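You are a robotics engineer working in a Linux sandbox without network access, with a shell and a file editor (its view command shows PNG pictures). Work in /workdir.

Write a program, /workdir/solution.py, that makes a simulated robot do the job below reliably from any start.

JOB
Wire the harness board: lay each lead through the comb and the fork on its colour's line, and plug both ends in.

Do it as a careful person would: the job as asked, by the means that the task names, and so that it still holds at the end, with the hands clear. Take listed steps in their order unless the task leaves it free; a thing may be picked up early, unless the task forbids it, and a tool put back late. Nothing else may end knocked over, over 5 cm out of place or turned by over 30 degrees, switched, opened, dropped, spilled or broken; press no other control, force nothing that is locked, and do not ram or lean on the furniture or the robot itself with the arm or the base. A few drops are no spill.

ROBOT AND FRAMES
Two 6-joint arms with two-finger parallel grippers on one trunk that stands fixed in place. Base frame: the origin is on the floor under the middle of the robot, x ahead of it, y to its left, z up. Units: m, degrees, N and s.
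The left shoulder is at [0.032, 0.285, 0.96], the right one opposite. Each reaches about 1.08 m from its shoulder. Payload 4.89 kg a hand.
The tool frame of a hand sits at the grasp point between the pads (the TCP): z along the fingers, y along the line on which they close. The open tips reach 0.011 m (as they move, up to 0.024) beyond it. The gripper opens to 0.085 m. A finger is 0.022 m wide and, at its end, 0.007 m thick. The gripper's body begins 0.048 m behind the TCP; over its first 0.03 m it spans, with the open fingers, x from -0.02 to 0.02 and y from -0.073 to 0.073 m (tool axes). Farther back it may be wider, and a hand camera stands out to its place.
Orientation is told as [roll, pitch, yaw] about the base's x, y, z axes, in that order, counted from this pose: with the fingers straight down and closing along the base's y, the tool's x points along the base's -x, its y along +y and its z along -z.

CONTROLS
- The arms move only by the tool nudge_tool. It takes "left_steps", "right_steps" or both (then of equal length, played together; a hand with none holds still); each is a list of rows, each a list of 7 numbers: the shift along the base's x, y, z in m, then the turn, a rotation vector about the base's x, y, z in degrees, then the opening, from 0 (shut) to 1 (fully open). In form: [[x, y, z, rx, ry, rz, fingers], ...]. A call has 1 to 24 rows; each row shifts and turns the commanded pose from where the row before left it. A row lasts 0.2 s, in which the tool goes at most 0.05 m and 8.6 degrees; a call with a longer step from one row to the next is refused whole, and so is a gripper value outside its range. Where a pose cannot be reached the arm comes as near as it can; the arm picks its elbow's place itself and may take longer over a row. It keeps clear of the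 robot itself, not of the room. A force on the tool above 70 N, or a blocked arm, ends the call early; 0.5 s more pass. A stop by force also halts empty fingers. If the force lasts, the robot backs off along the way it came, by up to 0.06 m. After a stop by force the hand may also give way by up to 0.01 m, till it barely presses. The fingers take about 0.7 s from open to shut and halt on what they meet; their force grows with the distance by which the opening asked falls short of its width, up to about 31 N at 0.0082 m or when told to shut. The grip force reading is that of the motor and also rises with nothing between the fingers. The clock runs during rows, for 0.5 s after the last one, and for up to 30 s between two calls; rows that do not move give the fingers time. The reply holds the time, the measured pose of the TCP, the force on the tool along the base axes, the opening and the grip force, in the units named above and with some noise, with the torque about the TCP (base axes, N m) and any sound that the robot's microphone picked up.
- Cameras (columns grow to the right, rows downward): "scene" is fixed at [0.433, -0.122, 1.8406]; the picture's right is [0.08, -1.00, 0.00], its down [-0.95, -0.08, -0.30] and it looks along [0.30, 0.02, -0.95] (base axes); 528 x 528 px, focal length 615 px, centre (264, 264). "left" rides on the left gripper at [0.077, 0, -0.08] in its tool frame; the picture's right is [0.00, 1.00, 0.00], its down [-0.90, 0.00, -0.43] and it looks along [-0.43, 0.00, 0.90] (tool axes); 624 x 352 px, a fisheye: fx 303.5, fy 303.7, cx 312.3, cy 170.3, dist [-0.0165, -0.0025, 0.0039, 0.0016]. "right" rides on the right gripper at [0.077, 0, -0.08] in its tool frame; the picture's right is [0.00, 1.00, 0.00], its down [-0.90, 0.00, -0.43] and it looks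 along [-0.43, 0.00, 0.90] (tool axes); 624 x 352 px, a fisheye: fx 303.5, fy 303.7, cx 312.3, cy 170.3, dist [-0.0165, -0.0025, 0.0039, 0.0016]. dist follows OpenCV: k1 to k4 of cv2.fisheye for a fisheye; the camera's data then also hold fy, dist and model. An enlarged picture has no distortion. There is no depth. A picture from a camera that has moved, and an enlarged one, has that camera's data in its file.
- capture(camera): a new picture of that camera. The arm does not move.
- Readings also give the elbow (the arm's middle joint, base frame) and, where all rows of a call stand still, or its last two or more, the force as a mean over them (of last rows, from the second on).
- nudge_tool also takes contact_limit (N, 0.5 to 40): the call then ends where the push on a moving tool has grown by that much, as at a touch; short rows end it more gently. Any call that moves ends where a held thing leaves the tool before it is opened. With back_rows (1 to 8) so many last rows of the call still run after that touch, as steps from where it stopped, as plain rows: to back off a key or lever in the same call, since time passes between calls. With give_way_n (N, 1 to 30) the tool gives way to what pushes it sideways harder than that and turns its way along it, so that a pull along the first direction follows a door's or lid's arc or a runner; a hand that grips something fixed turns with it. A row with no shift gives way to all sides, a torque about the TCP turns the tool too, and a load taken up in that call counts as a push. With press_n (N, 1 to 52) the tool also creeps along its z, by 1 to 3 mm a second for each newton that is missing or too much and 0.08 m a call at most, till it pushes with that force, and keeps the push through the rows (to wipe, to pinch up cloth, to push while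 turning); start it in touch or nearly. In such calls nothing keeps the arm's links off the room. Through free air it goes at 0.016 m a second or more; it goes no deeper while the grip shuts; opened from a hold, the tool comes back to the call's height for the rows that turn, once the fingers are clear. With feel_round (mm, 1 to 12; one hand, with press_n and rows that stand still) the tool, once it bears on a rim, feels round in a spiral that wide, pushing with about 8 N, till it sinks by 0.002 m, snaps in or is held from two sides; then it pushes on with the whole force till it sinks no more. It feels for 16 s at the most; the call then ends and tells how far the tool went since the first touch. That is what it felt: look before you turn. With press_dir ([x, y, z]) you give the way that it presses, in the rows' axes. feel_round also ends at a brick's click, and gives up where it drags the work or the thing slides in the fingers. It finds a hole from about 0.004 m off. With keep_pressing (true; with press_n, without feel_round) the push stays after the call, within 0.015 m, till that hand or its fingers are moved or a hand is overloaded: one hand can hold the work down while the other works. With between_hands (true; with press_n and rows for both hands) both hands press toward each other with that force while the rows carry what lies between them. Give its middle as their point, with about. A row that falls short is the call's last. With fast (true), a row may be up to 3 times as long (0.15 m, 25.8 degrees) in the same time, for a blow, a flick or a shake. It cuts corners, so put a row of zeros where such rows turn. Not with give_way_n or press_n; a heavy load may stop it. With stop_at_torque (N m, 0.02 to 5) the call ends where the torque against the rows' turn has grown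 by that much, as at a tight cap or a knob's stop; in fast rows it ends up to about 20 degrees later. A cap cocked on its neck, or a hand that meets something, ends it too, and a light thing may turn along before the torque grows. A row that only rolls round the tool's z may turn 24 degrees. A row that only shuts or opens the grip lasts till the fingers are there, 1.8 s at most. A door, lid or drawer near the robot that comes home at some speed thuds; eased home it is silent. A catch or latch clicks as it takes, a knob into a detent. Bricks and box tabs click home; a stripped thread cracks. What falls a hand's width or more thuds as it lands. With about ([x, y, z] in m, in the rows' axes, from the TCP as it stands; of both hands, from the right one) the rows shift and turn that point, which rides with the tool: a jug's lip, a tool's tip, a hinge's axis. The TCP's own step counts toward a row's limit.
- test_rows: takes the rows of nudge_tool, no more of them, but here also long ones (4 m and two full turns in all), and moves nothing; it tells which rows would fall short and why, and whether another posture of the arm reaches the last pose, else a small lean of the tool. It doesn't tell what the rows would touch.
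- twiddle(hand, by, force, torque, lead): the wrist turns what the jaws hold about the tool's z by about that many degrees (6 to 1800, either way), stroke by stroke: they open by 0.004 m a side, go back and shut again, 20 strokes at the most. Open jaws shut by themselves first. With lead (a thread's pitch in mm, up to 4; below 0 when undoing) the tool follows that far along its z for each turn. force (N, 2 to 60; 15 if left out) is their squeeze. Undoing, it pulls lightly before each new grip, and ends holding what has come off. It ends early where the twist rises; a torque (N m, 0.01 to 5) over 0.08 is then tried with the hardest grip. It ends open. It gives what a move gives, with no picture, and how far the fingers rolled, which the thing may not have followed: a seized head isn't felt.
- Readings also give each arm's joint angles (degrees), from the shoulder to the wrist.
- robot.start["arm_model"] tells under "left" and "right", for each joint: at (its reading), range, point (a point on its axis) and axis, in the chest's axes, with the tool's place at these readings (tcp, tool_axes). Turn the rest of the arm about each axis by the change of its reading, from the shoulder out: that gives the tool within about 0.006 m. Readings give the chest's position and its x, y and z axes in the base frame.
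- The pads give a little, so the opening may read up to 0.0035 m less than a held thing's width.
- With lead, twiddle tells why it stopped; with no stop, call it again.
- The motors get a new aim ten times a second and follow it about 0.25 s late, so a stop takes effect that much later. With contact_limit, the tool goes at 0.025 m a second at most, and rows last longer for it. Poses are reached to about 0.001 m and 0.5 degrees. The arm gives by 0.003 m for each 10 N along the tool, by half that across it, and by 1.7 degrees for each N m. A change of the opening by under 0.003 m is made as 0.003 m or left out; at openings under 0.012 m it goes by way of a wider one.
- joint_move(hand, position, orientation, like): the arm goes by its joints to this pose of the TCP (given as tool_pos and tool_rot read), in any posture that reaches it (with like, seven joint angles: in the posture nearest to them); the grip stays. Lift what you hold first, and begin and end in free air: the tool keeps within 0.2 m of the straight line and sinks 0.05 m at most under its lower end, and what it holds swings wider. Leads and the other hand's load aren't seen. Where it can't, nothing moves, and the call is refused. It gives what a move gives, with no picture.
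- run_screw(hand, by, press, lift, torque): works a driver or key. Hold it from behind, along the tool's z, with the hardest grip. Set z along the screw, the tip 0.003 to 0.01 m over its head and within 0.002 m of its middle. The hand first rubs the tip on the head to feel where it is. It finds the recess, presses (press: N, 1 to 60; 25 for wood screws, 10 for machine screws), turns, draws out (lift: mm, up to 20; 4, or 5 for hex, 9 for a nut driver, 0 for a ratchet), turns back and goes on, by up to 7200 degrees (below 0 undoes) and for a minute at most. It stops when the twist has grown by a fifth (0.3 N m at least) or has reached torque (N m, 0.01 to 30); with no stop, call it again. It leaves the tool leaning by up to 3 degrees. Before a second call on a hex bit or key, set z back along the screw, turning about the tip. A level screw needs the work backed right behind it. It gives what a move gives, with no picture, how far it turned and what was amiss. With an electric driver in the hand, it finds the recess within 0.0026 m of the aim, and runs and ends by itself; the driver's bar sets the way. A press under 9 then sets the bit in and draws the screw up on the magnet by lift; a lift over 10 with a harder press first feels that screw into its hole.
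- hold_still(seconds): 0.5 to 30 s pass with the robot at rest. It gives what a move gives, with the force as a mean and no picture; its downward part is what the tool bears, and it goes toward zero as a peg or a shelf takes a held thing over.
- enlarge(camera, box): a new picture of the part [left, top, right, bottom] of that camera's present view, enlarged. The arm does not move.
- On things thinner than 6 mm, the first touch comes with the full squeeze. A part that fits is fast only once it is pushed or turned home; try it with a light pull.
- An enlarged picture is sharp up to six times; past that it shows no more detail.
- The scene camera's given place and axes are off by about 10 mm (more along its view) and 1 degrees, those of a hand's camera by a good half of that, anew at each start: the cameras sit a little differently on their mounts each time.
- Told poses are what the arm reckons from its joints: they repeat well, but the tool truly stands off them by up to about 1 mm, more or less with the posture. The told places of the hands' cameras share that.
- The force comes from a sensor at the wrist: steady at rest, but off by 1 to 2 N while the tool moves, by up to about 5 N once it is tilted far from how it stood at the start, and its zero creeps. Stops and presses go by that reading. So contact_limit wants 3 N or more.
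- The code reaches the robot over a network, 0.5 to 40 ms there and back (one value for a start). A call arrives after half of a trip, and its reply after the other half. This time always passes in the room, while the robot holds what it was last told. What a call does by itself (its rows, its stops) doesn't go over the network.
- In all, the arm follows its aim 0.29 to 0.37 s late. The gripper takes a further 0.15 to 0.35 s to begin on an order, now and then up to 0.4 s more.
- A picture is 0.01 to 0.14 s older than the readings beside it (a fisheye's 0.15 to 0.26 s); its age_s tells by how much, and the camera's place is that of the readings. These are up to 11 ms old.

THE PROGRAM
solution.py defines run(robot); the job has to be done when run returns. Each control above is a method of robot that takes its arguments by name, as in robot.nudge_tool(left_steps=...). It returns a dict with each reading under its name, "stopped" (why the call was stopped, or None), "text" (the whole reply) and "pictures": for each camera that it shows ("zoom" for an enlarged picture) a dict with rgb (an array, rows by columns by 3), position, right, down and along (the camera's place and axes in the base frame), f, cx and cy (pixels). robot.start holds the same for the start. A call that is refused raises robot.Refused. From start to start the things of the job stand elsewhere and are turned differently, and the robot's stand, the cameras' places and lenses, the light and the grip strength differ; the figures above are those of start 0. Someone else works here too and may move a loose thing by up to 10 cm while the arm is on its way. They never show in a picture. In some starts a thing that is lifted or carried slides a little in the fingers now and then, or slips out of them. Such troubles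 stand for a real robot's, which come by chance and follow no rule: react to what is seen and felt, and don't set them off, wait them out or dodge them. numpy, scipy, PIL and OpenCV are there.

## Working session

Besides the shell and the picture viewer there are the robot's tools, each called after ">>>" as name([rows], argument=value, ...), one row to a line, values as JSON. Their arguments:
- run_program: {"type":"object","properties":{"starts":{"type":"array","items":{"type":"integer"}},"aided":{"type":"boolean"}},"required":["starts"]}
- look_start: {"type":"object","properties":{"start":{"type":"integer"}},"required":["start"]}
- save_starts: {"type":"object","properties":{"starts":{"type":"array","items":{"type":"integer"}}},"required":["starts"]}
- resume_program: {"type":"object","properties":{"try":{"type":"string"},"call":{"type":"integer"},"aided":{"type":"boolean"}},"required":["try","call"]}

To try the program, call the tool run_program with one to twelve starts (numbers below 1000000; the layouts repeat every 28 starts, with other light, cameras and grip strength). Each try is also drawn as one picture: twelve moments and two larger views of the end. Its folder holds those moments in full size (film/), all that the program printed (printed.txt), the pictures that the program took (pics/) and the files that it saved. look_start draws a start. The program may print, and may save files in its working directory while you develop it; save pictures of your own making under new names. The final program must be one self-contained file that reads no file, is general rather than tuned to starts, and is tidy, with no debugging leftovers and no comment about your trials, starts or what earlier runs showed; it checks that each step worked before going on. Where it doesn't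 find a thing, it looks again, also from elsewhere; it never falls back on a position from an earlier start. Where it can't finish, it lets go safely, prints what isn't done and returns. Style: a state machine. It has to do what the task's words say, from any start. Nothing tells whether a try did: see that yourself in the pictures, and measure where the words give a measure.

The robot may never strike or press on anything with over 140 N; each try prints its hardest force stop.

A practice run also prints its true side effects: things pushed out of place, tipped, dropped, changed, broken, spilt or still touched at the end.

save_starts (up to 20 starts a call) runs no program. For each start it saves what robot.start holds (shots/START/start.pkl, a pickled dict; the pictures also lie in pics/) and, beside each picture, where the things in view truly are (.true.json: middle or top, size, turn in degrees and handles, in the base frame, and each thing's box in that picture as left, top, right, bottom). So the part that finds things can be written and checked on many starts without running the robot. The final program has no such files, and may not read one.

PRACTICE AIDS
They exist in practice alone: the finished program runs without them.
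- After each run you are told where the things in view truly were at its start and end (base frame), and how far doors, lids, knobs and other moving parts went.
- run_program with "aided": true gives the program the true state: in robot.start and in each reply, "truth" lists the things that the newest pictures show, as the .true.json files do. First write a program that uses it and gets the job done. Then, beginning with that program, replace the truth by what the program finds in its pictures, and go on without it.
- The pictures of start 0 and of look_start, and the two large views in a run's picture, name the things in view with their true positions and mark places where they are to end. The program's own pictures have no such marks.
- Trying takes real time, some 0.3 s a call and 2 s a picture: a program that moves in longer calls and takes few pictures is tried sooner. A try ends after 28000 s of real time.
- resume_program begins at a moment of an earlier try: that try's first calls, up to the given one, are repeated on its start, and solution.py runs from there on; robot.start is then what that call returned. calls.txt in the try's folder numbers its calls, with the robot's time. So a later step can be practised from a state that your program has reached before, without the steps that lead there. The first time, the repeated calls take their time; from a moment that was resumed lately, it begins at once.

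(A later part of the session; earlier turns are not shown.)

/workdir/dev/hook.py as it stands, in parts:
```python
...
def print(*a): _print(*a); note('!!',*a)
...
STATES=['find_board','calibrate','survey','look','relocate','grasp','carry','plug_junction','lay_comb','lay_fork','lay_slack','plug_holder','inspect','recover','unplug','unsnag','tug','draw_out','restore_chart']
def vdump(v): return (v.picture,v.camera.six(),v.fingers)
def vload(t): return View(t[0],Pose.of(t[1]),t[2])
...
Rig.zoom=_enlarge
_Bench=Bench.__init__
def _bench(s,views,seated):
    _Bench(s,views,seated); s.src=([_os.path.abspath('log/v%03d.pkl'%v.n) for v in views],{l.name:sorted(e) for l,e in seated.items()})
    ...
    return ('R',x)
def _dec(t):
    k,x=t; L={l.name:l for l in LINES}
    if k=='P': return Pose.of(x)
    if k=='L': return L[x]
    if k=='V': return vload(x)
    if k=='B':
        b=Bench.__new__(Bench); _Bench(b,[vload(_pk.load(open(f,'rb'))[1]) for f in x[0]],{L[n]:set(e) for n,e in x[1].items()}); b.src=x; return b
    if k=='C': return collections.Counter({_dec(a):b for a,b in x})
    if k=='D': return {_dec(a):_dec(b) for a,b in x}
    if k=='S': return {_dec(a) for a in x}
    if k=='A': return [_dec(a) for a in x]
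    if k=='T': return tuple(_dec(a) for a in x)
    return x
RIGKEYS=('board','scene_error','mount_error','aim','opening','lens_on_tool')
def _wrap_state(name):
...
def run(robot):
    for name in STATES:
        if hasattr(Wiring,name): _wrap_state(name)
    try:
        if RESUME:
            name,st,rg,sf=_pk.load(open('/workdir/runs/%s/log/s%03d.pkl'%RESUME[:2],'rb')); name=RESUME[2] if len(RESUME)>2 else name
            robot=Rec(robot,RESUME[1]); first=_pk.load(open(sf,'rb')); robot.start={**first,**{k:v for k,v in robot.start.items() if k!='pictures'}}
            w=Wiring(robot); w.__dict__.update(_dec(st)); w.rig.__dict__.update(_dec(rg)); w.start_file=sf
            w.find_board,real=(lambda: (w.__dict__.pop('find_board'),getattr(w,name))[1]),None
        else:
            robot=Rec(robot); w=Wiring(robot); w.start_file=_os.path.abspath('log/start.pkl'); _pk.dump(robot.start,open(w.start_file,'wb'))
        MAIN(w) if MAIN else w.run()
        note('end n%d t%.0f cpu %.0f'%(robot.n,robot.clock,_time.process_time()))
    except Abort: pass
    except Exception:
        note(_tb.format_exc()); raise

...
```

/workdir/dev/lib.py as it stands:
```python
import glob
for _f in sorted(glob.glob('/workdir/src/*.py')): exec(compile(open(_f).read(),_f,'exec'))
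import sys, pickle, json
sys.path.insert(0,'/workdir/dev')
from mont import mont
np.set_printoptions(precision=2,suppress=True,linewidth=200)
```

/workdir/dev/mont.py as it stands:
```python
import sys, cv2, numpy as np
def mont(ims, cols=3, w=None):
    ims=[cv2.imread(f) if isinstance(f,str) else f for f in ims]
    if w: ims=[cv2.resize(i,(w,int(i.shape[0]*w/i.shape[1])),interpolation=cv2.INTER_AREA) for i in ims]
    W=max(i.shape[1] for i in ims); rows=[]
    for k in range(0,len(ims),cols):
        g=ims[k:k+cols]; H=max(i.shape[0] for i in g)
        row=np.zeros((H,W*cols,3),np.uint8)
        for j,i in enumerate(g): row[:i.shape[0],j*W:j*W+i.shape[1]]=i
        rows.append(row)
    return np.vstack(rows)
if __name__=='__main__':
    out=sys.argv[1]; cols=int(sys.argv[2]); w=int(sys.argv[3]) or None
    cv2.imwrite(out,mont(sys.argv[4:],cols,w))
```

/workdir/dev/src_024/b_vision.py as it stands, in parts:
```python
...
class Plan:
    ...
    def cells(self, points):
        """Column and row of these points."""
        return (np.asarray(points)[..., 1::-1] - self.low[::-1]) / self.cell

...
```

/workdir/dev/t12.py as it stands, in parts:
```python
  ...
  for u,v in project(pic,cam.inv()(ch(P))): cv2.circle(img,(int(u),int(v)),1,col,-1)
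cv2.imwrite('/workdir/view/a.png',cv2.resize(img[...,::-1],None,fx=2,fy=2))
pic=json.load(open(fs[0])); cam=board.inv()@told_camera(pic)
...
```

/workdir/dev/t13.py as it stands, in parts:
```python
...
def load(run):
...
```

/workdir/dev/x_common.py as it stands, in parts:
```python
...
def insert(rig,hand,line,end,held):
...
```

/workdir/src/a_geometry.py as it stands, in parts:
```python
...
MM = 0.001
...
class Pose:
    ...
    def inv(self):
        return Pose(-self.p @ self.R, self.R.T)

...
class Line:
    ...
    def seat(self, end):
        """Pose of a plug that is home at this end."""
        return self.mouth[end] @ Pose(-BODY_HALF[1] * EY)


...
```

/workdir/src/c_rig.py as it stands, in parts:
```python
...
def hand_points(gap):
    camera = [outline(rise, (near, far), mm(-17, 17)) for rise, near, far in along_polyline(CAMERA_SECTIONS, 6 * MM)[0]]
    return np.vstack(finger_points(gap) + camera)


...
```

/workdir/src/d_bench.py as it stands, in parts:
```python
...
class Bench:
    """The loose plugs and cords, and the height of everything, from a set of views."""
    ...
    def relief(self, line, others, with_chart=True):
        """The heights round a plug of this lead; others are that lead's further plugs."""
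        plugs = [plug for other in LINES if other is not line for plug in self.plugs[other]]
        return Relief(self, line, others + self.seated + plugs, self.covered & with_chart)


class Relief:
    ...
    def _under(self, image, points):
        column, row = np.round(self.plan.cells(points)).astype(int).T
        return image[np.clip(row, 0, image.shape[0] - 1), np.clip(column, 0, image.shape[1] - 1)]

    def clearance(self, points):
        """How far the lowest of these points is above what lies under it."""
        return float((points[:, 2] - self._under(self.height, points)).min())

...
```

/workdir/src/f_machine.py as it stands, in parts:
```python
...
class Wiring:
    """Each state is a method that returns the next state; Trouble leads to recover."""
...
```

>>> run_program(starts=[3,5,9,24,32,38,41,49])

```text
start 3: the program ran to its end; ended at 548 s after 439 calls; force stops 0; side effects: none; picture: runs/028_start3/film.png
truly, at the start (base frame, m): sensor lead middle [1.022, 0.003, 0.745]; lead plug middle [1.082, 0.236, 0.747], turned -10.0 degrees; lead plug middle [0.979, -0.231, 0.747], turned -176.0 degrees; sensor lead middle [1.013, -0.065, 0.743]; lead plug middle [1.008, 0.214, 0.747], turned -7.0 degrees; lead plug middle [1.016, -0.342, 0.747], turned 162.0 degrees; sensor lead middle [0.963, -0.082, 0.743]; lead plug middle [0.953, 0.2, 0.747], turned 2.0 degrees; lead plug middle [0.973, -0.364, 0.747], turned -178.0 degrees; sensor lead middle [0.719, -0.122, 0.743]; lead plug middle [0.724, 0.123, 0.747], turned -1.0 degrees; lead plug middle [0.713, -0.366, 0.747], turned 179.0 degrees
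truly, at the end (base frame, m): sensor lead middle [0.938, 0.074, 0.75]; lead plug middle [0.947, 0.297, 0.747], turned 18.0 degrees; lead plug middle [0.799, -0.104, 0.763], turned 125.0 degrees; sensor lead middle [0.844, -0.07, 0.76]; lead plug middle [0.848, 0.192, 0.771], turned 0.0 degrees; lead plug middle [0.851, -0.302, 0.771], turned -180.0 degrees; sensor lead middle [0.819, -0.074, 0.758]; lead plug middle [0.808, 0.192, 0.771], turned 1.0 degrees; lead plug middle [0.805, -0.302, 0.771], turned 180.0 degrees; sensor lead middle [0.77, -0.03, 0.759]; lead plug middle [0.768, 0.192, 0.772], turned 0.0 degrees; lead plug middle [0.76, -0.227, 0.771], turned -180.0 degrees; wiring chart middle [1.122, 0.005, 0.873], turned -72.0 degrees; wire coil middle [1.22, 0.52, 0.753], turned -25.0 degrees
blue: a plug has slipped out of the fingers
red: a plug has slipped out of the fingers
red: a plug has slipped out of the fingers
red: the chart does not come within reach
red: the chart does not come within reach
red: the chart does not come within reach
red: the chart does not come within reach
red: the chart does not come within reach

start 5: the program ran to its end; ended at 707 s after 518 calls; force stops 0; side effects: none; picture: runs/028_start5/film.png
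truly, at the start (base frame, m): sensor lead middle [0.943, -0.073, 0.743]; lead plug middle [0.942, 0.171, 0.747], turned 0.0 degrees; lead plug middle [0.944, -0.318, 0.747], turned -180.0 degrees; sensor lead middle [1.002, -0.056, 0.745]; lead plug middle [0.98, 0.225, 0.747], turned 5.0 degrees; lead plug middle [1.028, -0.335, 0.748], turned 178.0 degrees; sensor lead middle [0.898, 0.051, 0.743]; lead plug middle [0.878, 0.333, 0.747], turned 4.0 degrees; lead plug middle [0.918, -0.23, 0.747], turned -176.0 degrees; sensor lead middle [0.652, 0.053, 0.743]; lead plug middle [0.653, 0.298, 0.747], turned 0.0 degrees; lead plug middle [0.651, -0.191, 0.747], turned 180.0 degrees
truly, at the end (base frame, m): sensor lead middle [0.827, -0.027, 0.759]; lead plug middle [0.838, 0.192, 0.772], turned 0.0 degrees; lead plug middle [0.846, -0.225, 0.772], turned 179.0 degrees; sensor lead middle [0.736, -0.314, 0.761]; lead plug middle [0.833, -0.066, 0.76], turned -13.0 degrees; lead plug middle [0.697, -0.549, 0.749], turned -70.0 degrees; sensor lead middle [0.764, -0.073, 0.761]; lead plug middle [0.758, 0.192, 0.772], turned 0.0 degrees; lead plug middle [0.755, -0.302, 0.772], turned 180.0 degrees; sensor lead middle [0.72, -0.03, 0.759]; lead plug middle [0.718, 0.192, 0.772], turned 0.0 degrees; lead plug middle [0.71, -0.227, 0.772], turned -180.0 degrees; wiring chart middle [1.153, -0.066, 0.873], turned -99.0 degrees; harness clip middle [1.129, -0.596, 0.752], turned -20.0 degrees
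red: the plug has slid too far in the fingers
blue: a plug has slipped out of the fingers
blue: something is in the fingers' way
blue: the plug has slid too far in the fingers
blue: the plug has slid too far in the fingers
blue: the plug has slid too far in the fingers
blue: the plug has slid too far in the fingers
blue: a plug lies where it cannot be taken

start 9: the program ran to its end; ended at 406 s after 321 calls; force stops 0; side effects: none; picture: runs/028_start9/film.png
truly, at the start (base frame, m): sensor lead middle [0.993, -0.05, 0.743]; lead plug middle [0.993, 0.194, 0.747], turned 0.0 degrees; lead plug middle [0.993, -0.294, 0.747], turned 180.0 degrees; sensor lead middle [1.064, -0.123, 0.743]; lead plug middle [1.083, 0.158, 0.747], turned -4.0 degrees; lead plug middle [1.043, -0.405, 0.747], turned 176.0 degrees; sensor lead middle [0.957, -0.102, 0.743]; lead plug middle [0.939, 0.18, 0.747], turned 3.0 degrees; lead plug middle [0.974, -0.383, 0.747], turned -177.0 degrees; sensor lead middle [0.678, -0.066, 0.743]; lead plug middle [0.675, 0.179, 0.747], turned 1.0 degrees; lead plug middle [0.68, -0.31, 0.747], turned -179.0 degrees
truly, at the end (base frame, m): sensor lead middle [0.881, -0.03, 0.759]; lead plug middle [0.888, 0.192, 0.772], turned -1.0 degrees; lead plug middle [0.896, -0.227, 0.772], turned 180.0 degrees; sensor lead middle [0.836, -0.073, 0.76]; lead plug middle [0.848, 0.192, 0.772], turned -1.0 degrees; lead plug middle [0.851, -0.302, 0.772], turned -180.0 degrees; sensor lead middle [0.819, -0.074, 0.758]; lead plug middle [0.808, 0.192, 0.772], turned 1.0 degrees; lead plug middle [0.805, -0.302, 0.772], turned 180.0 degrees; sensor lead middle [0.77, -0.03, 0.759]; lead plug middle [0.768, 0.192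, 0.772], turned 1.0 degrees; lead plug middle [0.76, -0.227, 0.772], turned -180.0 degrees
All four leads are wired.

start 24: the program ran to its end; ended at 607 s after 473 calls; force stops 0; side effects: hb red lead b is still touched; picture: runs/028_start24/film.png
truly, at the start (base frame, m): sensor lead middle [0.993, -0.05, 0.743]; lead plug middle [0.993, 0.194, 0.747], turned 0.0 degrees; lead plug middle [0.993, -0.294, 0.747], turned 180.0 degrees; sensor lead middle [1.06, -0.082, 0.743]; lead plug middle [1.075, 0.199, 0.747], turned -3.0 degrees; lead plug middle [1.044, -0.364, 0.747], turned 177.0 degrees; sensor lead middle [0.958, -0.124, 0.743]; lead plug middle [0.955, 0.158, 0.747], turned 0.0 degrees; lead plug middle [0.96, -0.406, 0.747], turned -180.0 degrees; sensor lead middle [0.705, -0.049, 0.743]; lead plug middle [0.707, 0.195, 0.747], turned -1.0 degrees; lead plug middle [0.702, -0.294, 0.747], turned 179.0 degrees
truly, at the end (base frame, m): sensor lead middle [0.889, -0.026, 0.766]; lead plug middle [0.887, 0.192, 0.772], turned -1.0 degrees; lead plug middle [0.895, -0.201, 0.774], turned 178.0 degrees; sensor lead middle [1.06, -0.082, 0.743]; lead plug middle [1.075, 0.199, 0.747], turned -3.0 degrees; lead plug middle [1.044, -0.364, 0.747], turned 177.0 degrees; sensor lead middle [0.819, -0.074, 0.758]; lead plug middle [0.808, 0.192, 0.772], turned 0.0 degrees; lead plug middle [0.805, -0.302, 0.772], turned 180.0 degrees; sensor lead middle [0.77, -0.03, 0.759]; lead plug middle [0.768, 0.192, 0.772], turned 0.0 degrees; lead plug middle [0.76, -0.227, 0.772], turned -180.0 degrees; wiring chart middle [1.205, -0.068, 0.873], turned -86.0 degrees
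red: the plug has slid too far in the fingers
red: the plug has slid too far in the fingers
red: the plug has slid too far in the fingers
red: the plug has slid too far in the fingers
red: the plug has slid too far in the fingers
red: a plug lies where it cannot be taken
red: the plug has slid too far in the fingers
red: the plug has slid too far in the fingers

start 32: the program ran to its end; ended at 561 s after 434 calls; force stops 0; side effects: none; picture: runs/028_start32/film.png
truly, at the start (base frame, m): sensor lead middle [0.987, 0.038, 0.743]; lead plug middle [1.02, 0.281, 0.747], turned -8.0 degrees; lead plug middle [0.954, -0.204, 0.747], turned 172.0 degrees; sensor lead middle [0.953, -0.089, 0.743]; lead plug middle [0.988, 0.191, 0.747], turned -7.0 degrees; lead plug middle [0.917, -0.369, 0.747], turned 173.0 degrees; sensor lead middle [0.906, 0.095, 0.743]; lead plug middle [0.917, 0.377, 0.747], turned -2.0 degrees; lead plug middle [0.894, -0.187, 0.747], turned 178.0 degrees; sensor lead middle [0.642, 0.04, 0.743]; lead plug middle [0.653, 0.284, 0.747], turned -3.0 degrees; lead plug middle [0.631, -0.205, 0.747], turned 177.0 degrees
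truly, at the end (base frame, m): sensor lead middle [0.83, 0.02, 0.761]; lead plug middle [0.838, 0.242, 0.772], turned -1.0 degrees; lead plug middle [0.846, -0.177, 0.772], turned 180.0 degrees; sensor lead middle [0.792, -0.021, 0.76]; lead plug middle [0.798, 0.242, 0.772], turned -1.0 degrees; lead plug middle [0.801, -0.252, 0.772], turned -180.0 degrees; sensor lead middle [0.769, -0.023, 0.758]; lead plug middle [0.758, 0.242, 0.772], turned 0.0 degrees; lead plug middle [0.755, -0.252, 0.772], turned 180.0 degrees; sensor lead middle [0.72, 0.02, 0.759]; lead plug middle [0.718, 0.242, 0.772], turned 0.0 degrees; lead plug middle [0.71, -0.177, 0.772], turned 180.0 degrees
red: the plug has slid too far in the fingers
red: the plug has slid too far in the fingers
red: the plug has slid too far in the fingers
red: the plug has slid too far in the fingers
All four leads are wired.

start 38: the program ran to its end; ended at 836 s after 649 calls; force stops 0; side effects: hb red lead b is still touched; picture: runs/028_start38/film.png
truly, at the start (base frame, m): sensor lead middle [1.033, -0.034, 0.744]; lead plug middle [0.983, 0.204, 0.747], turned 1.0 degrees; lead plug middle [1.079, -0.272, 0.747], turned 179.0 degrees; sensor lead middle [1.037, -0.085, 0.743]; lead plug middle [1.023, 0.196, 0.747], turned 4.0 degrees; lead plug middle [1.047, -0.366, 0.747], turned -178.0 degrees; sensor lead middle [0.953, 0.113, 0.743]; lead plug middle [0.938, 0.394, 0.747], turned 3.0 degrees; lead plug middle [0.967, -0.169, 0.747], turned -177.0 degrees; sensor lead middle [0.701, -0.049, 0.743]; lead plug middle [0.705, 0.196, 0.747], turned -1.0 degrees; lead plug middle [0.696, -0.293, 0.747], turned 179.0 degrees
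truly, at the end (base frame, m): sensor lead middle [0.883, 0.024, 0.762]; lead plug middle [0.888, 0.242, 0.772], turned -1.0 degrees; lead plug middle [0.896, -0.152, 0.772], turned 179.0 degrees; sensor lead middle [0.841, -0.022, 0.76]; lead plug middle [0.848, 0.242, 0.772], turned 0.0 degrees; sensor lead middle [0.819, -0.024, 0.758]; lead plug middle [0.808, 0.242, 0.772], turned 0.0 degrees; sensor lead middle [0.77, 0.02, 0.759]; lead plug middle [0.768, 0.242, 0.772], turned 0.0 degrees; lead plug middle [0.76, -0.177, 0.772], turned 180.0 degrees; wiring chart middle [1.193, 0.044, 0.873], turned -96.0 degrees
red: a plug does not stay where it is put
red: a plug does not stay where it is put
red: a cord lies where it cannot be taken
red: a plug does not stay where it is put
red: the plug has slid too far in the fingers
red: the plug has slid too far in the fingers
red: the plug has slid too far in the fingers
red: the plug has slid too far in the fingers

start 41: the program ran to its end; ended at 513 s after 417 calls; force stops 0; side effects: hb blue lead b is still touched; picture: runs/028_start41/film.png
truly, at the start (base frame, m): sensor lead middle [0.943, 0.0, 0.743]; lead plug middle [0.943, 0.245, 0.747], turned 0.0 degrees; lead plug middle [0.943, -0.244, 0.747], turned 180.0 degrees; sensor lead middle [0.904, 0.129, 0.744]; lead plug middle [0.86, 0.402, 0.747], turned 16.0 degrees; lead plug middle [1.003, -0.118, 0.747], turned -136.0 degrees; sensor lead middle [0.888, -0.02, 0.743]; lead plug middle [0.883, 0.262, 0.749], turned -1.0 degrees; lead plug middle [0.899, -0.302, 0.747], turned -178.0 degrees; sensor lead middle [0.67, 0.019, 0.743]; lead plug middle [0.666, 0.264, 0.747], turned 1.0 degrees; lead plug middle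 [0.674, -0.225, 0.747], turned -179.0 degrees
truly, at the end (base frame, m): sensor lead middle [0.943, 0.0, 0.743]; lead plug middle [0.943, 0.245, 0.747], turned 0.0 degrees; lead plug middle [0.943, -0.244, 0.747], turned 180.0 degrees; sensor lead middle [0.77, -0.017, 0.78]; lead plug middle [0.798, 0.242, 0.772], turned -1.0 degrees; lead plug middle [0.801, -0.227, 0.773], turned 180.0 degrees; sensor lead middle [0.769, -0.024, 0.758]; lead plug middle [0.758, 0.242, 0.771], turned 0.0 degrees; lead plug middle [0.755, -0.252, 0.771], turned 180.0 degrees; sensor lead middle [0.721, 0.019, 0.759]; lead plug middle [0.718, 0.242, 0.771], turned 1.0 degrees; lead plug middle [0.71, -0.177, 0.771], turned 180.0 degrees; wiring chart middle [1.132, 0.043, 0.873], turned -93.0 degrees
blue: the plug has slid too far in the fingers
blue: the cord has come out of a slot
blue: the cord has come out of a slot
blue: the cord has come out of a slot
blue: the cord has come out of a slot
blue: the cord has come out of a slot
blue: the cord has come out of a slot
blue: the cord has come out of a slot

start 49: the program ran to its end; ended at 730 s after 536 calls; force stops 0; side effects: hb red lead b is still touched; picture: runs/028_start49/film.png
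truly, at the start (base frame, m): sensor lead middle [0.956, -0.109, 0.743]; lead plug middle [1.033, 0.116, 0.747], turned -35.0 degrees; lead plug middle [0.954, -0.35, 0.747], turned -171.0 degrees; sensor lead middle [0.912, 0.066, 0.744]; lead plug middle [0.878, 0.344, 0.747], turned -1.0 degrees; lead plug middle [0.99, -0.202, 0.747], turned -155.0 degrees; sensor lead middle [0.894, 0.036, 0.744]; lead plug middle [0.917, 0.316, 0.747], turned -3.0 degrees; lead plug middle [0.891, -0.245, 0.747], turned 178.0 degrees; sensor lead middle [0.642, -0.052, 0.743]; lead plug middle [0.652, 0.192, 0.747], turned -2.0 degrees; lead plug middle [0.631, -0.296, 0.747], turned 177.0 degrees
truly, at the end (base frame, m): sensor lead middle [0.832, 0.025, 0.76]; lead plug middle [0.838, 0.242, 0.772], turned -1.0 degrees; lead plug middle [0.846, -0.152, 0.774], turned -180.0 degrees; sensor lead middle [0.803, -0.024, 0.759]; lead plug middle [0.798, 0.242, 0.772], turned 0.0 degrees; lead plug middle [0.801, -0.252, 0.772], turned -180.0 degrees; sensor lead middle [0.769, -0.024, 0.759]; lead plug middle [0.758, 0.242, 0.772], turned 0.0 degrees; lead plug middle [0.755, -0.252, 0.772], turned 180.0 degrees; sensor lead middle [0.721, 0.02, 0.759]; lead plug middle [0.718, 0.242, 0.772], turned 1.0 degrees; lead plug middle [0.71, -0.177, 0.772], turned -180.0 degrees; wiring chart middle [1.152, -0.11, 0.873], turned -90.0 degrees
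red: the plug has slid too far in the fingers
red: the plug has slid too far in the fingers
red: the plug has slid too far in the fingers
red: the plug has slid too far in the fingers
red: the plug has slid too far in the fingers
red: the plug has slid too far in the fingers
red: the plug has slid too far in the fingers
red: the plug has slid too far in the fingers
```

```bash
cd /workdir; cat dev/s.sh; grep -v "^       mv" runs/028_start49/out.txt | awk '/plug_holder red/{c++} c==1' | head -30 | cut -c1-220; cat > dev/t15.py <<'E'
import sys; sys.path.insert(0,'/workdir/dev')
from lib import *
class _R:
    class Refused(Exception): pass
def state(run,n):
    src=open('/workdir/dev/hook.py').read()
    g=dict(globals()); import pickle as _pk; g['_pk']=_pk
    exec(src[src.index('def vdump'):src.index('_enl=')]+'_Bench=Bench.__init__\n'+src[src.index('def _dec'):src.index('RIGKEYS=')],g)
    name,st,rg,sf=_pk.load(open('/workdir/runs/%s/log/s%03d.pkl'%(run,n),'rb'))
    r=_R(); r.start=_pk.load(open('/workdir/runs/%s/log/start.pkl'%run if not __import__('os').path.exists(sf) else sf,'rb'))
    w=Wiring(r); w.__dict__.update(g['_dec'](st)); w.rig.__dict__.update(g['_dec'](rg)); return w
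def show(relief,pts=None,name='/workdir/view/a.png',box=None,scale=1):
    h=np.clip((relief.height+0.012)/0.06,0,1); img=cv2.applyColorMap((h*255).astype(np.uint8),cv2.COLORMAP_VIRIDIS)
    img=(0.6*img+0.4*relief.plan.rgb[...,::-1]).astype(np.uint8)
    img=cv2.resize(img,None,fx=scale,fy=scale,interpolation=cv2.INTER_NEAREST)
    if pts is not None:
        bad=pts[:,2]-relief._under(relief.height,pts)<0.3*MM
        for (u,v),b,z in zip(relief.plan.cells(pts),bad,pts[:,2]):
            if z<0.04: cv2.circle(img,(int((u+.5)*scale),int((v+.5)*scale)),1,(0,0,255) if b else (255,255,255),-1)
    if box is not None:
        c=(relief.plan.cells(np.array([box]))[0]*scale).astype(int); img=img[max(0,c[1]-300):c[1]+300,max(0,c[0]-400):c[0]+400]
    cv2.imwrite(name,img)
E
grep -n "== .*plug_holder red" runs/028_start49/out.txt | head -2
```

```text
#!/bin/bash
# compact log of runs
for d in /workdir/runs/$1/; do echo "#### $(basename $d)"; grep -v '  mv n\|solve_mounts\|best_plug_fit\|force on the tool changed' $d/out.txt | awk '/cord_offset/{printf " %s:%s", $2,$5; next} /^==/{printf "%s%s %s %s", ($4=="survey"?"\n":" | "), $2,$3,$4; if($4=="look")printf " %s",$5; next} /bench/{next} /\| snap/{next} {printf "\n%s\n",$0}' | cut -c1-900; echo; done
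== n253 t345 plug_holder red
     best_plug_fit n254 [ -0.5   5.2 -19.4   0.    0.5  -0. ] share 0.89
!! red: the plug has slid too far in the fingers
== n254 t345 recover red
     n256 stopped in row 7 (right hand): the force on the tool changed by as much as was asked; the  | None
== n258 t352 survey red
   bench {'red': ([[133, -203, -72]], 0.0)} chart [ 279. -109.    0.] []
== n267 t356 look red
     best_plug_fit n269 [ 132.1 -200.9   -3.3   -1.5    7.1 -160.6] share 0.92
== n269 t362 grasp red
== n273 t370 lay_comb red
     best_plug_fit n274 [ -0.7   4.5 -19.8  -3.9  -0.1  -0.2] share 0.94
     cord_offset n278 ch0 y75 11.5
     cord_offset n280 ch0 y75 1.2
     cord_offset n282 ch0 y75 0.4
== n282 t382 lay_fork red
     cord_offset n284 ch0 y-45 -0.7
     cord_offset n286 ch0 y-45 -0.5
== n286 t387 lay_slack red
     cord_offset n290 ch0 y75 -1.8
     cord_offset n292 ch0 y75 -2.1
     cord_offset n290 ch0 y75 -2.0
     cord_offset n292 ch0 y75 -2.1
     cord_offset n290 ch0 y-45 -3.7
     cord_offset n292 ch0 y-45 -3.1
     cord_offset n290 ch0 y-45 -1.9
     cord_offset n292 ch0 y-45 0.4
294:== n253 t345 plug_holder red
340:== n292 t397 plug_holder red
```

```bash
cd /workdir; cat > dev/t16.py <<'E'
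import sys; sys.path.insert(0,'/workdir/dev')
from t15 import *
w=state('028_start49',253)
home=w.line.seat('holder')@w.held['right'].inv()
room=w.room('right'); P=home(hand_points(18*MM)); print(room.relief.clearance(P))
show(room.relief,P,box=home.p,scale=4)
E
python3 dev/t16.py; sed -n 215,330p src/b_vision.py
```

```text
-0.005005184835122335
    view = View(picture, told)
    blobs = block_blobs(view, distance)
    guesses = []
    for line in LINES:
        model = line.label - line.holder
        for label, holder in itertools.permutations(blobs[line.channel], 2):
            view.camera = told
            a, b = (view.on_plane(pixel, told.p[2] - 1.0) for pixel in (label, holder))
            R = turn((bearing(a - b) - bearing(model)) * EZ)
            rough = Pose(told.p + (a - told.p) * length(model[:2]) / length(a - b) - R @ line.label, R)
            view.camera = rough.inv() @ told
            pairs = pair_blocks(view, blobs, 25 * MM) if BENCH_HEIGHTS[0] < rough.p[2] < BENCH_HEIGHTS[1] else []
            if len(pairs) < 6:
                continue
            points, pixels = map(np.array, zip(*pairs))

            def residuals(six):
                return (view.pixels(Pose.of(six)(points)) - pixels).ravel()

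            x = robust_fit(residuals, np.zeros(6), spread(0.05, (0.001, 0.001, 5)), 2.0)
            guesses.append((np.sum(1 / (1 + (residuals(x) / 3) ** 2)), rough @ Pose.of(x)))
    return [board for _, board in sorted(guesses, key=lambda guess: -guess[0])]


def solve_mounts(board, shots):
    """The board's pose and each hand camera's error on its mount.

    A shot is (hand, told camera pose in the base frame, true one in the board frame).
    """
    hands = sorted({hand for hand, _, _ in shots})

    def unpack(x):
        return (board @ Pose.of(np.r_[x[:3], 0, 0, x[3]]),
                {hand: Pose.of(x[4 + 6 * i:10 + 6 * i]) for i, hand in enumerate(hands)})

    def residuals(x):
        moved, mounts = unpack(x)
        return np.concatenate([((moved @ true).inv() @ told @ mounts[hand]).six() / spread(0.4 * MM, 0.08)
                               for hand, told, true in shots])

    sigma = np.r_[0.03, 0.03, 0.03, 2.0, np.tile(spread((0.008, 0.008, 0.016), 0.7), len(hands))]
    x = np.zeros(len(sigma))
    fit = least_squares(lambda u: np.r_[residuals(u * sigma), u], x)
    return (*unpack(fit.x * sigma), float(np.abs(residuals(fit.x * sigma)).max()))


# --------------------------------------------------------------------------
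# Plugs
# --------------------------------------------------------------------------

def ring(y, radius):
    angles = np.radians(np.arange(0, 360, 20))
    return np.column_stack([radius * np.cos(angles), np.full(len(angles), y), radius * np.sin(angles)])


NOSE_CORNERS = box_corners(mm(-6, 13, -4), mm(6, 22.5, 4))
BOOT_CORNERS = np.vstack([ring(y * MM, radius * MM) for y, radius in ((-13, 4.45), (-17, 4.15), (-23, 3.0))])
CORD_STUB = np.vstack([ring(y * MM, 2.15 * MM) for y in (-23, -40)])


def silhouette(view, plug, corners):
    """Points on a convex part's silhouette (plug frame) and their outward normals in the picture."""
    pixels = view.pixels(plug(corners))
    hull = ConvexHull(pixels).vertices
    spacing = max(2.5, 0.4 * MM * view.scale(plug.p))
    points, normals = [], []
    for i, j in zip(hull, np.roll(hull, -1)):
        edge = pixels[j] - pixels[i]
        count = max(1, round(length(edge) / spacing))
        points.append(corners[i] + np.outer((np.arange(count) + 0.5) / count, corners[j] - corners[i]))
        normals.append(np.tile(unit(np.array([edge[1], -edge[0]])), (count, 1)))
    return np.vstack(points), np.vstack(normals)


def depth_inside(view, plug, corners, points):
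    """How far (m) the points appear inside a convex part's silhouette."""
    planes = ConvexHull(view.pixels(plug(corners))).equations
    return -(view.pixels(plug(points)) @ planes[:, :2].T + planes[:, 2]).max(axis=1) / view.scale(plug.p)


def colour_outline(view, plug, tool):
    """Where the plug's colour ends in this view; the flanks that a tool's pads shade are left out."""
    points, normals = silhouette(view, plug, BODY_CORNERS)
    keep = np.ones(len(points), bool)
    if tool is not None:
        x, _, z = (tool.inv() @ plug)(points).T
        keep &= (np.abs(points[:, 0]) < 7.7 * MM) | (np.abs(x) > FINGER_WIDTH / 2 + MM) | (z > FINGERTIP - MM)
    toward_nose = unit(plug.inv()(view.camera.p))[1]
    parts = []
    if abs(toward_nose) > 0.15:
        near = NOSE_CORNERS if toward_nose > 0 else BOOT_CORNERS
        keep &= depth_inside(view, plug, near, points) < -0.8 * MM
        edge, outward = silhouette(view, plug, near)
        over_body = depth_inside(view, plug, BODY_CORNERS, edge) > 0.8 * MM
        parts.append((edge[over_body], -outward[over_body]))
    if toward_nose < -0.15:
        edge, outward = silhouette(view, plug, CORD_STUB)
        over_boot = (edge[:, 1] > -23.1 * MM) & (np.abs(edge[:, 0]) < 1.5 * MM)
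        parts.append((edge[over_boot], outward[over_boot]))
    points, normals = map(np.vstack, zip((points[keep], normals[keep]), *parts))
    shown = view.shows(view.pixels(plug(points)), 4)
    return points[shown], normals[shown]


def fit_plug(view, channel, start, sigma, reaches, tool=None):
    """The plug's pose fitted to the outline of its colour, and the share of the outline that fits."""
    x, share = np.zeros(6), 0.0
    scale = view.scale(start.p)
    for reach in reaches:
        plug = start @ Pose.of(x)
        points, normals = colour_outline(view, plug, tool)
        if len(points) < 12:
            return start, 0.0
        pixels = view.pixels(plug(points))
        offsets = np.arange(-reach * scale - 3, reach * scale + 3, 0.5)
        shift, found = edge_offsets(view.profiles(channel, pixels, normals, offsets), offsets, 18)
```

View /workdir/view/a.png

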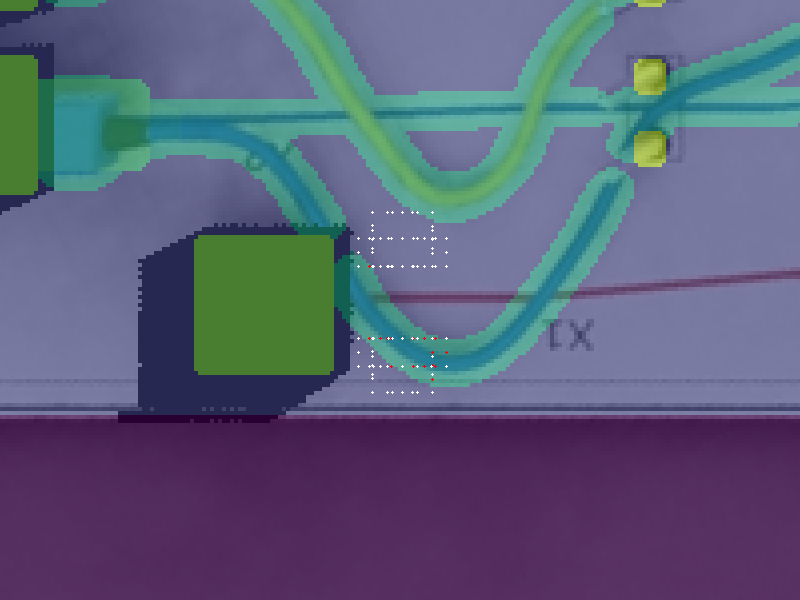

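```bash
cd /workdir; bash dev/s.sh 028_start38 | cut -c1-600 | head -60; grep "bench\|best_plug" runs/028_start38/out.txt | awk '/bench/{b++} b>=4' | head -70 | cut -c1-170
```

```text
#### 028_start38
 | n0 t0 find_board | n2 t2 calibrate
n14 t17 survey | n24 t21 look green | n27 t27 grasp | n31 t34 carry | n35 t42 plug_junction | n42 t52 lay_comb n45:-3.4 n47:-2.7 | n47 t58 lay_fork n49:4.4 n51:-4.4 n53:1.2 | n53 t64 lay_slack n57:1.8 n59:1.9 n57:1.9 n59:1.8 n57:4.1 n59:4.2 n57:4.1 n59:4.0 | n59 t74 plug_holder
n66 t84 survey | n76 t88 look yellow | n79 t93 relocate | n86 t108 look yellow | n89 t111 grasp | n93 t119 carry | n97 t128 plug_junction | n104 t138 lay_comb n107:-0.5 n109:0.3 | n109 t143 lay_fork n111:-3.9 n113:-1.1 | n113 t148 lay_slack n116:1.7 n118:1.5 n116:1.7 n118:1.6 n116:1.8 n118:1.0 n116:-0.8 n118:-0.6 | n118 t157 plug_holder
n126 t169 survey | n136 t172 look red | n139 t178 relocate | n146 t195 look red | n149 t199 relocate | n156 t213 look red | n159 t216 relocate | n166 t228 look red | n169 t229 relocate | n176 t240 look red | n179 t242 relocate | n186 t253 look red | n189 t254 relocate | n196 t266 look red | n199 t267 relocate
!! red: a plug does not stay where it is put
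 | n199 t267 recover
n199 t267 survey | n209 t272 look blue | n212 t278 relocate | n219 t292 look blue | n222 t295 relocate | n229 t311 look blue | n232 t314 grasp | n236 t323 carry | n240 t331 plug_junction | n247 t341 lay_comb n250:6.4 n252:0.8 n254:1.5 | n254 t348 lay_fork n256:-3.6 n258:-0.4 n260:-2.1 | n260 t354 lay_slack n263:3.1 n265:3.5 n263:3.3 n265:-0.1 n263:0.9 n265:1.3 n263:-0.4 n265:-0.4 | n265 t363 plug_holder
n272 t374 survey | n282 t377 look red | n285 t383 relocate | n292 t394 look red | n295 t396 relocate | n302 t407 look red | n305 t408 relocate | n312 t419 look red | n315 t421 relocate | n322 t432 look red | n325 t434 relocate | n332 t445 look red | n335 t447 relocate | n342 t458 look red | n345 t460 relocate
!! red: a plug does not stay where it is put
 | n345 t460 recover
n345 t460 survey | n355 t464 tug
!! red: a cord lies where it cannot be taken
 | n355 t464 recover
n355 t464 survey | n365 t468 look red | n368 t473 relocate | n375 t485 look red | n378 t486 relocate | n385 t497 look red | n388 t499 relocate | n395 t510 look red | n398 t511 relocate | n405 t522 look red | n408 t524 relocate | n415 t536 look red | n418 t537 relocate | n425 t548 look red | n428 t550 relocate
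!! red: a plug does not stay where it is put
 | n428 t550 recover
n431 t553 survey | n441 t557 look red | n444 t563 relocate | n451 t574 look red | n454 t576 relocate | n461 t587 look red | n464 t589 relocate | n471 t600 look red | n474 t602 relocate | n481 t614 look red | n484 t615 relocate | n491 t627 look red | n494 t629 grasp | n498 t636 carry | n502 t645 plug_junction | n509 t654 lay_comb n512:19.7 n514:5.0 n516:1.0 n518:3.0 | n518 t662 lay_fork n520:5.2 n522:3.3 | n522 t668 lay_slack n526:3.1 n528:0.2 n526:2.7 n528:5.8 n526:-1.4 n528:-0.1 n526:2.9 n528:2.2 | n528 t678 plug_holder
!! red: the plug has slid too far in the fingers
 | n529 t678 recover
n533 t684 survey | n543 t688 look red | n545 t694 grasp | n549 t702 lay_comb n554:12.7 n556:0.8 n558:-0.1 | n558 t715 lay_fork n560:3.9 n562:-0.1 | n562 t720 lay_slack n566:-2.0 n568:-1.2 n566:-1.4 n568:-1.4 n566:-4.2 n568:-3.7 n566:-3.7 n568:-3.2 | n568 t730 plug_holder
!! red: the plug has slid too far in the fingers
 | n569 t730 recover
n573 t737 survey | n583 t741 look red | n585 t747 grasp | n589 t755 lay_comb n594:12.2 n596:0.7 n598:1.1 | n598 t768 lay_fork n600:3.2 n602:-0.5 | n602 t773 lay_slack n606:-2.0 n608:-1.0 n606:-1.3 n608:-1.4 n606:-5.4 n608:-3.9 n606:-2.2 n608:-0.1 | n608 t783 plug_holder
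!! red: the plug has slid too far in the fingers
 | n609 t783 recover
n613 t790 survey | n623 t794 look red | n625 t800 grasp | n629 t808 lay_comb n634:11.8 n636:1.1 n638:0.2 | n638 t821 lay_fork n640:2.9 n642:-0.7 | n642 t826 lay_slack n646:-1.8 n648:-2.0 n646:-1.9 n648:-2.0 n646:-4.2 n648:-4.4 n646:-4.9 n648:-4.5 | n648 t836 plug_holder
!! red: the plug has slid too far in the fingers
 | n649 t836 recover
ABORT

   bench {'red': ([[79, 199, 105], [126, -258, -24]], 0.0), 'blue': ([[195, 196, 96], [219, -366, -87]], 0.0)} chart [270.5  55.5  -6.5] []
     best_plug_fit n211 [195.1 195.9  -4.7  -0.6   0.5   4.3] share 1.00
     best_plug_fit n212 [ 220.1 -365.8   -4.6   -0.7    0.4 -177.7] share 1.00
     best_plug_fit n221 [194.8 198.6  -4.6  -0.6   0.5   5.2] share 1.00
     best_plug_fit n222 [ 129.5 -352.4   -3.5    1.4  -10.   173.7] share 1.00
     best_plug_fit n231 [ 126.5 -366.5   -4.8    0.6   -0.8  152.7] share 1.00
     best_plug_fit n232 [ 61.3 144.    7.   -0.5   0.5  18.1] share 0.98
     best_plug_fit n237 [  1.2   4.2 -18.8   0.2   0.5  -0.3] share 0.94
     best_plug_fit n238 [ -0.6   5.  -18.9   0.5  -0.2   0.2] share 0.93
     best_plug_fit n241 [  1.1   4.7 -18.4  -0.1   0.3  -0.3] share 0.94
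     best_plug_fit n248 [ -0.3   7.  -20.9   2.2  -0.2  -0. ] share 0.78
     best_plug_fit n266 [ -0.7   5.4 -19.1   0.6  -0.1  -0.1] share 0.82
   bench {'red': ([[79, 199, 105], [126, -258, -24]], 0.0)} chart [270.5  55.5  -6.5] []
     best_plug_fit n284 [ 80.2 199.2   7.7  -0.8  -0.7  14.9] share 0.93
     best_plug_fit n285 [ 123.5 -256.8   -2.1   -8.7    9.1 -115.8] share 1.00
     best_plug_fit n294 [ 79.9 200.6   7.4  -0.7   1.7  17.1] share 1.00
     best_plug_fit n295 [ 121.9 -256.3   -2.1   -6.2   11.1 -117. ] share 0.93
     best_plug_fit n304 [ 80.  201.7   7.4  -0.3  -0.5  16.8] share 0.92
     best_plug_fit n305 [ 121.7 -255.    -1.8   -6.    11.3 -117.2] share 0.96
     best_plug_fit n314 [ 80.2 202.    7.5  -0.5  -0.7  17.4] share 0.93
     best_plug_fit n315 [ 122.  -256.    -2.    -6.1   11.1 -117. ] share 0.94
     best_plug_fit n324 [ 80.4 202.3   7.6  -0.6  -0.7  17.4] share 0.94
     best_plug_fit n325 [ 123.5 -255.9   -2.2   -5.5   10.9 -117.8] share 0.93
     best_plug_fit n334 [ 80.8 202.3   7.6  -0.7  -0.7  17.2] share 0.92
     best_plug_fit n335 [ 123.2 -255.2   -2.    -5.6   10.7 -117.8] share 0.93
     best_plug_fit n344 [ 81.  202.8   7.7  -0.6  -0.7  17.1] share 0.95
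     best_plug_fit n345 [ 123.1 -255.    -1.8   -5.8   10.8 -117.2] share 0.94
   bench {'red': ([[80, 203, 108], [126, -257, -27]], 0.0)} chart [270.5  55.5  -6.5] []
   bench {'red': ([[80, 203, 108], [126, -257, -27]], 0.0)} chart [270.5  55.5  -6.5] []
     best_plug_fit n367 [ 81.4 203.2   7.3  -0.7  -0.6  17.2] share 0.93
     best_plug_fit n368 [ 123.2 -255.1   -1.9   -5.7   10.8 -117.2] share 0.94
     best_plug_fit n377 [ 82.  203.    7.8  -0.6  -0.5  16.3] share 0.93
     best_plug_fit n378 [ 123.9 -255.9   -2.    -5.5   10.5 -117.5] share 0.95
     best_plug_fit n387 [ 82.2 203.    7.4  -0.6  -0.7  16. ] share 0.93
     best_plug_fit n388 [ 121.6 -256.3   -1.8   -5.8   11.  -118.3] share 0.96
     best_plug_fit n397 [ 82.  204.3   7.7  -0.5  -0.8  16.1] share 0.94
     best_plug_fit n398 [ 123.4 -255.5   -2.1   -5.3   10.7 -119.3] share 0.95
     best_plug_fit n407 [ 82.7 205.3   7.5  -0.7  -0.8  15.4] share 0.95
     best_plug_fit n408 [ 123.9 -255.7   -2.3   -4.9   10.6 -120.6] share 0.94
     best_plug_fit n417 [ 82.9 206.2   7.8  -0.6  -0.8  15.1] share 0.93
     best_plug_fit n418 [ 124.4 -255.3   -2.2   -4.9   10.3 -120.9] share 0.94
     best_plug_fit n427 [ 83.9 205.9   7.6  -0.6  -0.6  14.3] share 0.93
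     best_plug_fit n428 [ 124.  -256.4   -2.3   -4.8   10.3 -121.2] share 0.94
   bench {'red': ([[84, 206, 102], [127, -258, -30]], 0.0)} chart [270.5  55.5  -6.5] []
     best_plug_fit n443 [ 84.  205.7   7.5  -0.7  -0.8  14.2] share 0.94
     best_plug_fit n444 [ 124.4 -256.7   -2.1   -7.7    8.3 -121.7] share 1.00
     best_plug_fit n453 [ 84.  206.8   7.6  -0.6  -0.8  14.2] share 0.93
     best_plug_fit n454 [ 122.1 -255.7   -2.1   -5.    10.7 -122.8] share 0.93
     best_plug_fit n463 [ 84.3 208.1   7.3  -0.7  -0.6  13.9] share 0.93
     best_plug_fit n464 [ 123.4 -255.5   -2.1   -4.4   10.2 -123.7] share 0.94
     best_plug_fit n473 [ 84.8 208.2   7.7  -0.6  -0.5  13.2] share 0.92
     best_plug_fit n474 [ 123.5 -256.    -2.3   -4.4   10.3 -124.2] share 0.93
     best_plug_fit n483 [ 85.2 208.9   7.6  -0.6  -0.7  12.8] share 0.94
     best_plug_fit n484 [ 124.7 -255.6   -3.2   -7.7    5.5 -124.9] share 1.00
     best_plug_fit n493 [ 85.3 209.2   7.7  -0.7  -0.6  12.9] share 0.93
     best_plug_fit n494 [ 123.1 -255.7   -2.6   -8.4    5.9 -125.6] share 1.00
     best_plug_fit n499 [  1.4   4.  -21.6   7.9   0.4  -0.5] share 0.91
     best_plug_fit n500 [  0.1   5.3 -19.   -3.6  -1.9  -0.6] share 0.93
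     best_plug_fit n503 [  1.    4.1 -21.5   7.8   0.8  -0.4] share 0.90
     best_plug_fit n510 [ -0.8   5.7 -20.3  -0.5  -1.   -0.2] share 0.92
     best_plug_fit n529 [ -0.7   5.5 -19.8  -0.7  -0.4  -0.2] share 0.82
   bench {'red': ([[76, -167, -108]], 0.0)} chart [271.5  56.   -6.7] []
     best_plug_fit n545 [  68.1 -169.8   20.3   13.3    5.3 -173.2] share 0.18
     best_plug_fit n545 [  76.8 -166.9    7.6   -6.9   -1.9  162.7] share 0.87
     best_plug_fit n550 [ -1.    3.6 -19.2  -0.1   3.3   0.6] share 0.77
     best_plug_fit n569 [ -0.8   4.1 -19.8  -0.1   2.6   0.6] share 0.81
   bench {'red': ([[75, -167, -111]], 0.0)} chart [270.5  55.5  -6.5] []
     best_plug_fit n585 [  67.9 -169.9   20.4   16.8    7.7 -170.9] share 0.17
     best_plug_fit n585 [  75.5 -167.1    7.5   -6.7   -0.9  161.3] share 0.91
     best_plug_fit n590 [ -0.6   4.3 -19.1  -0.4   3.3   0.7] share 0.76
```

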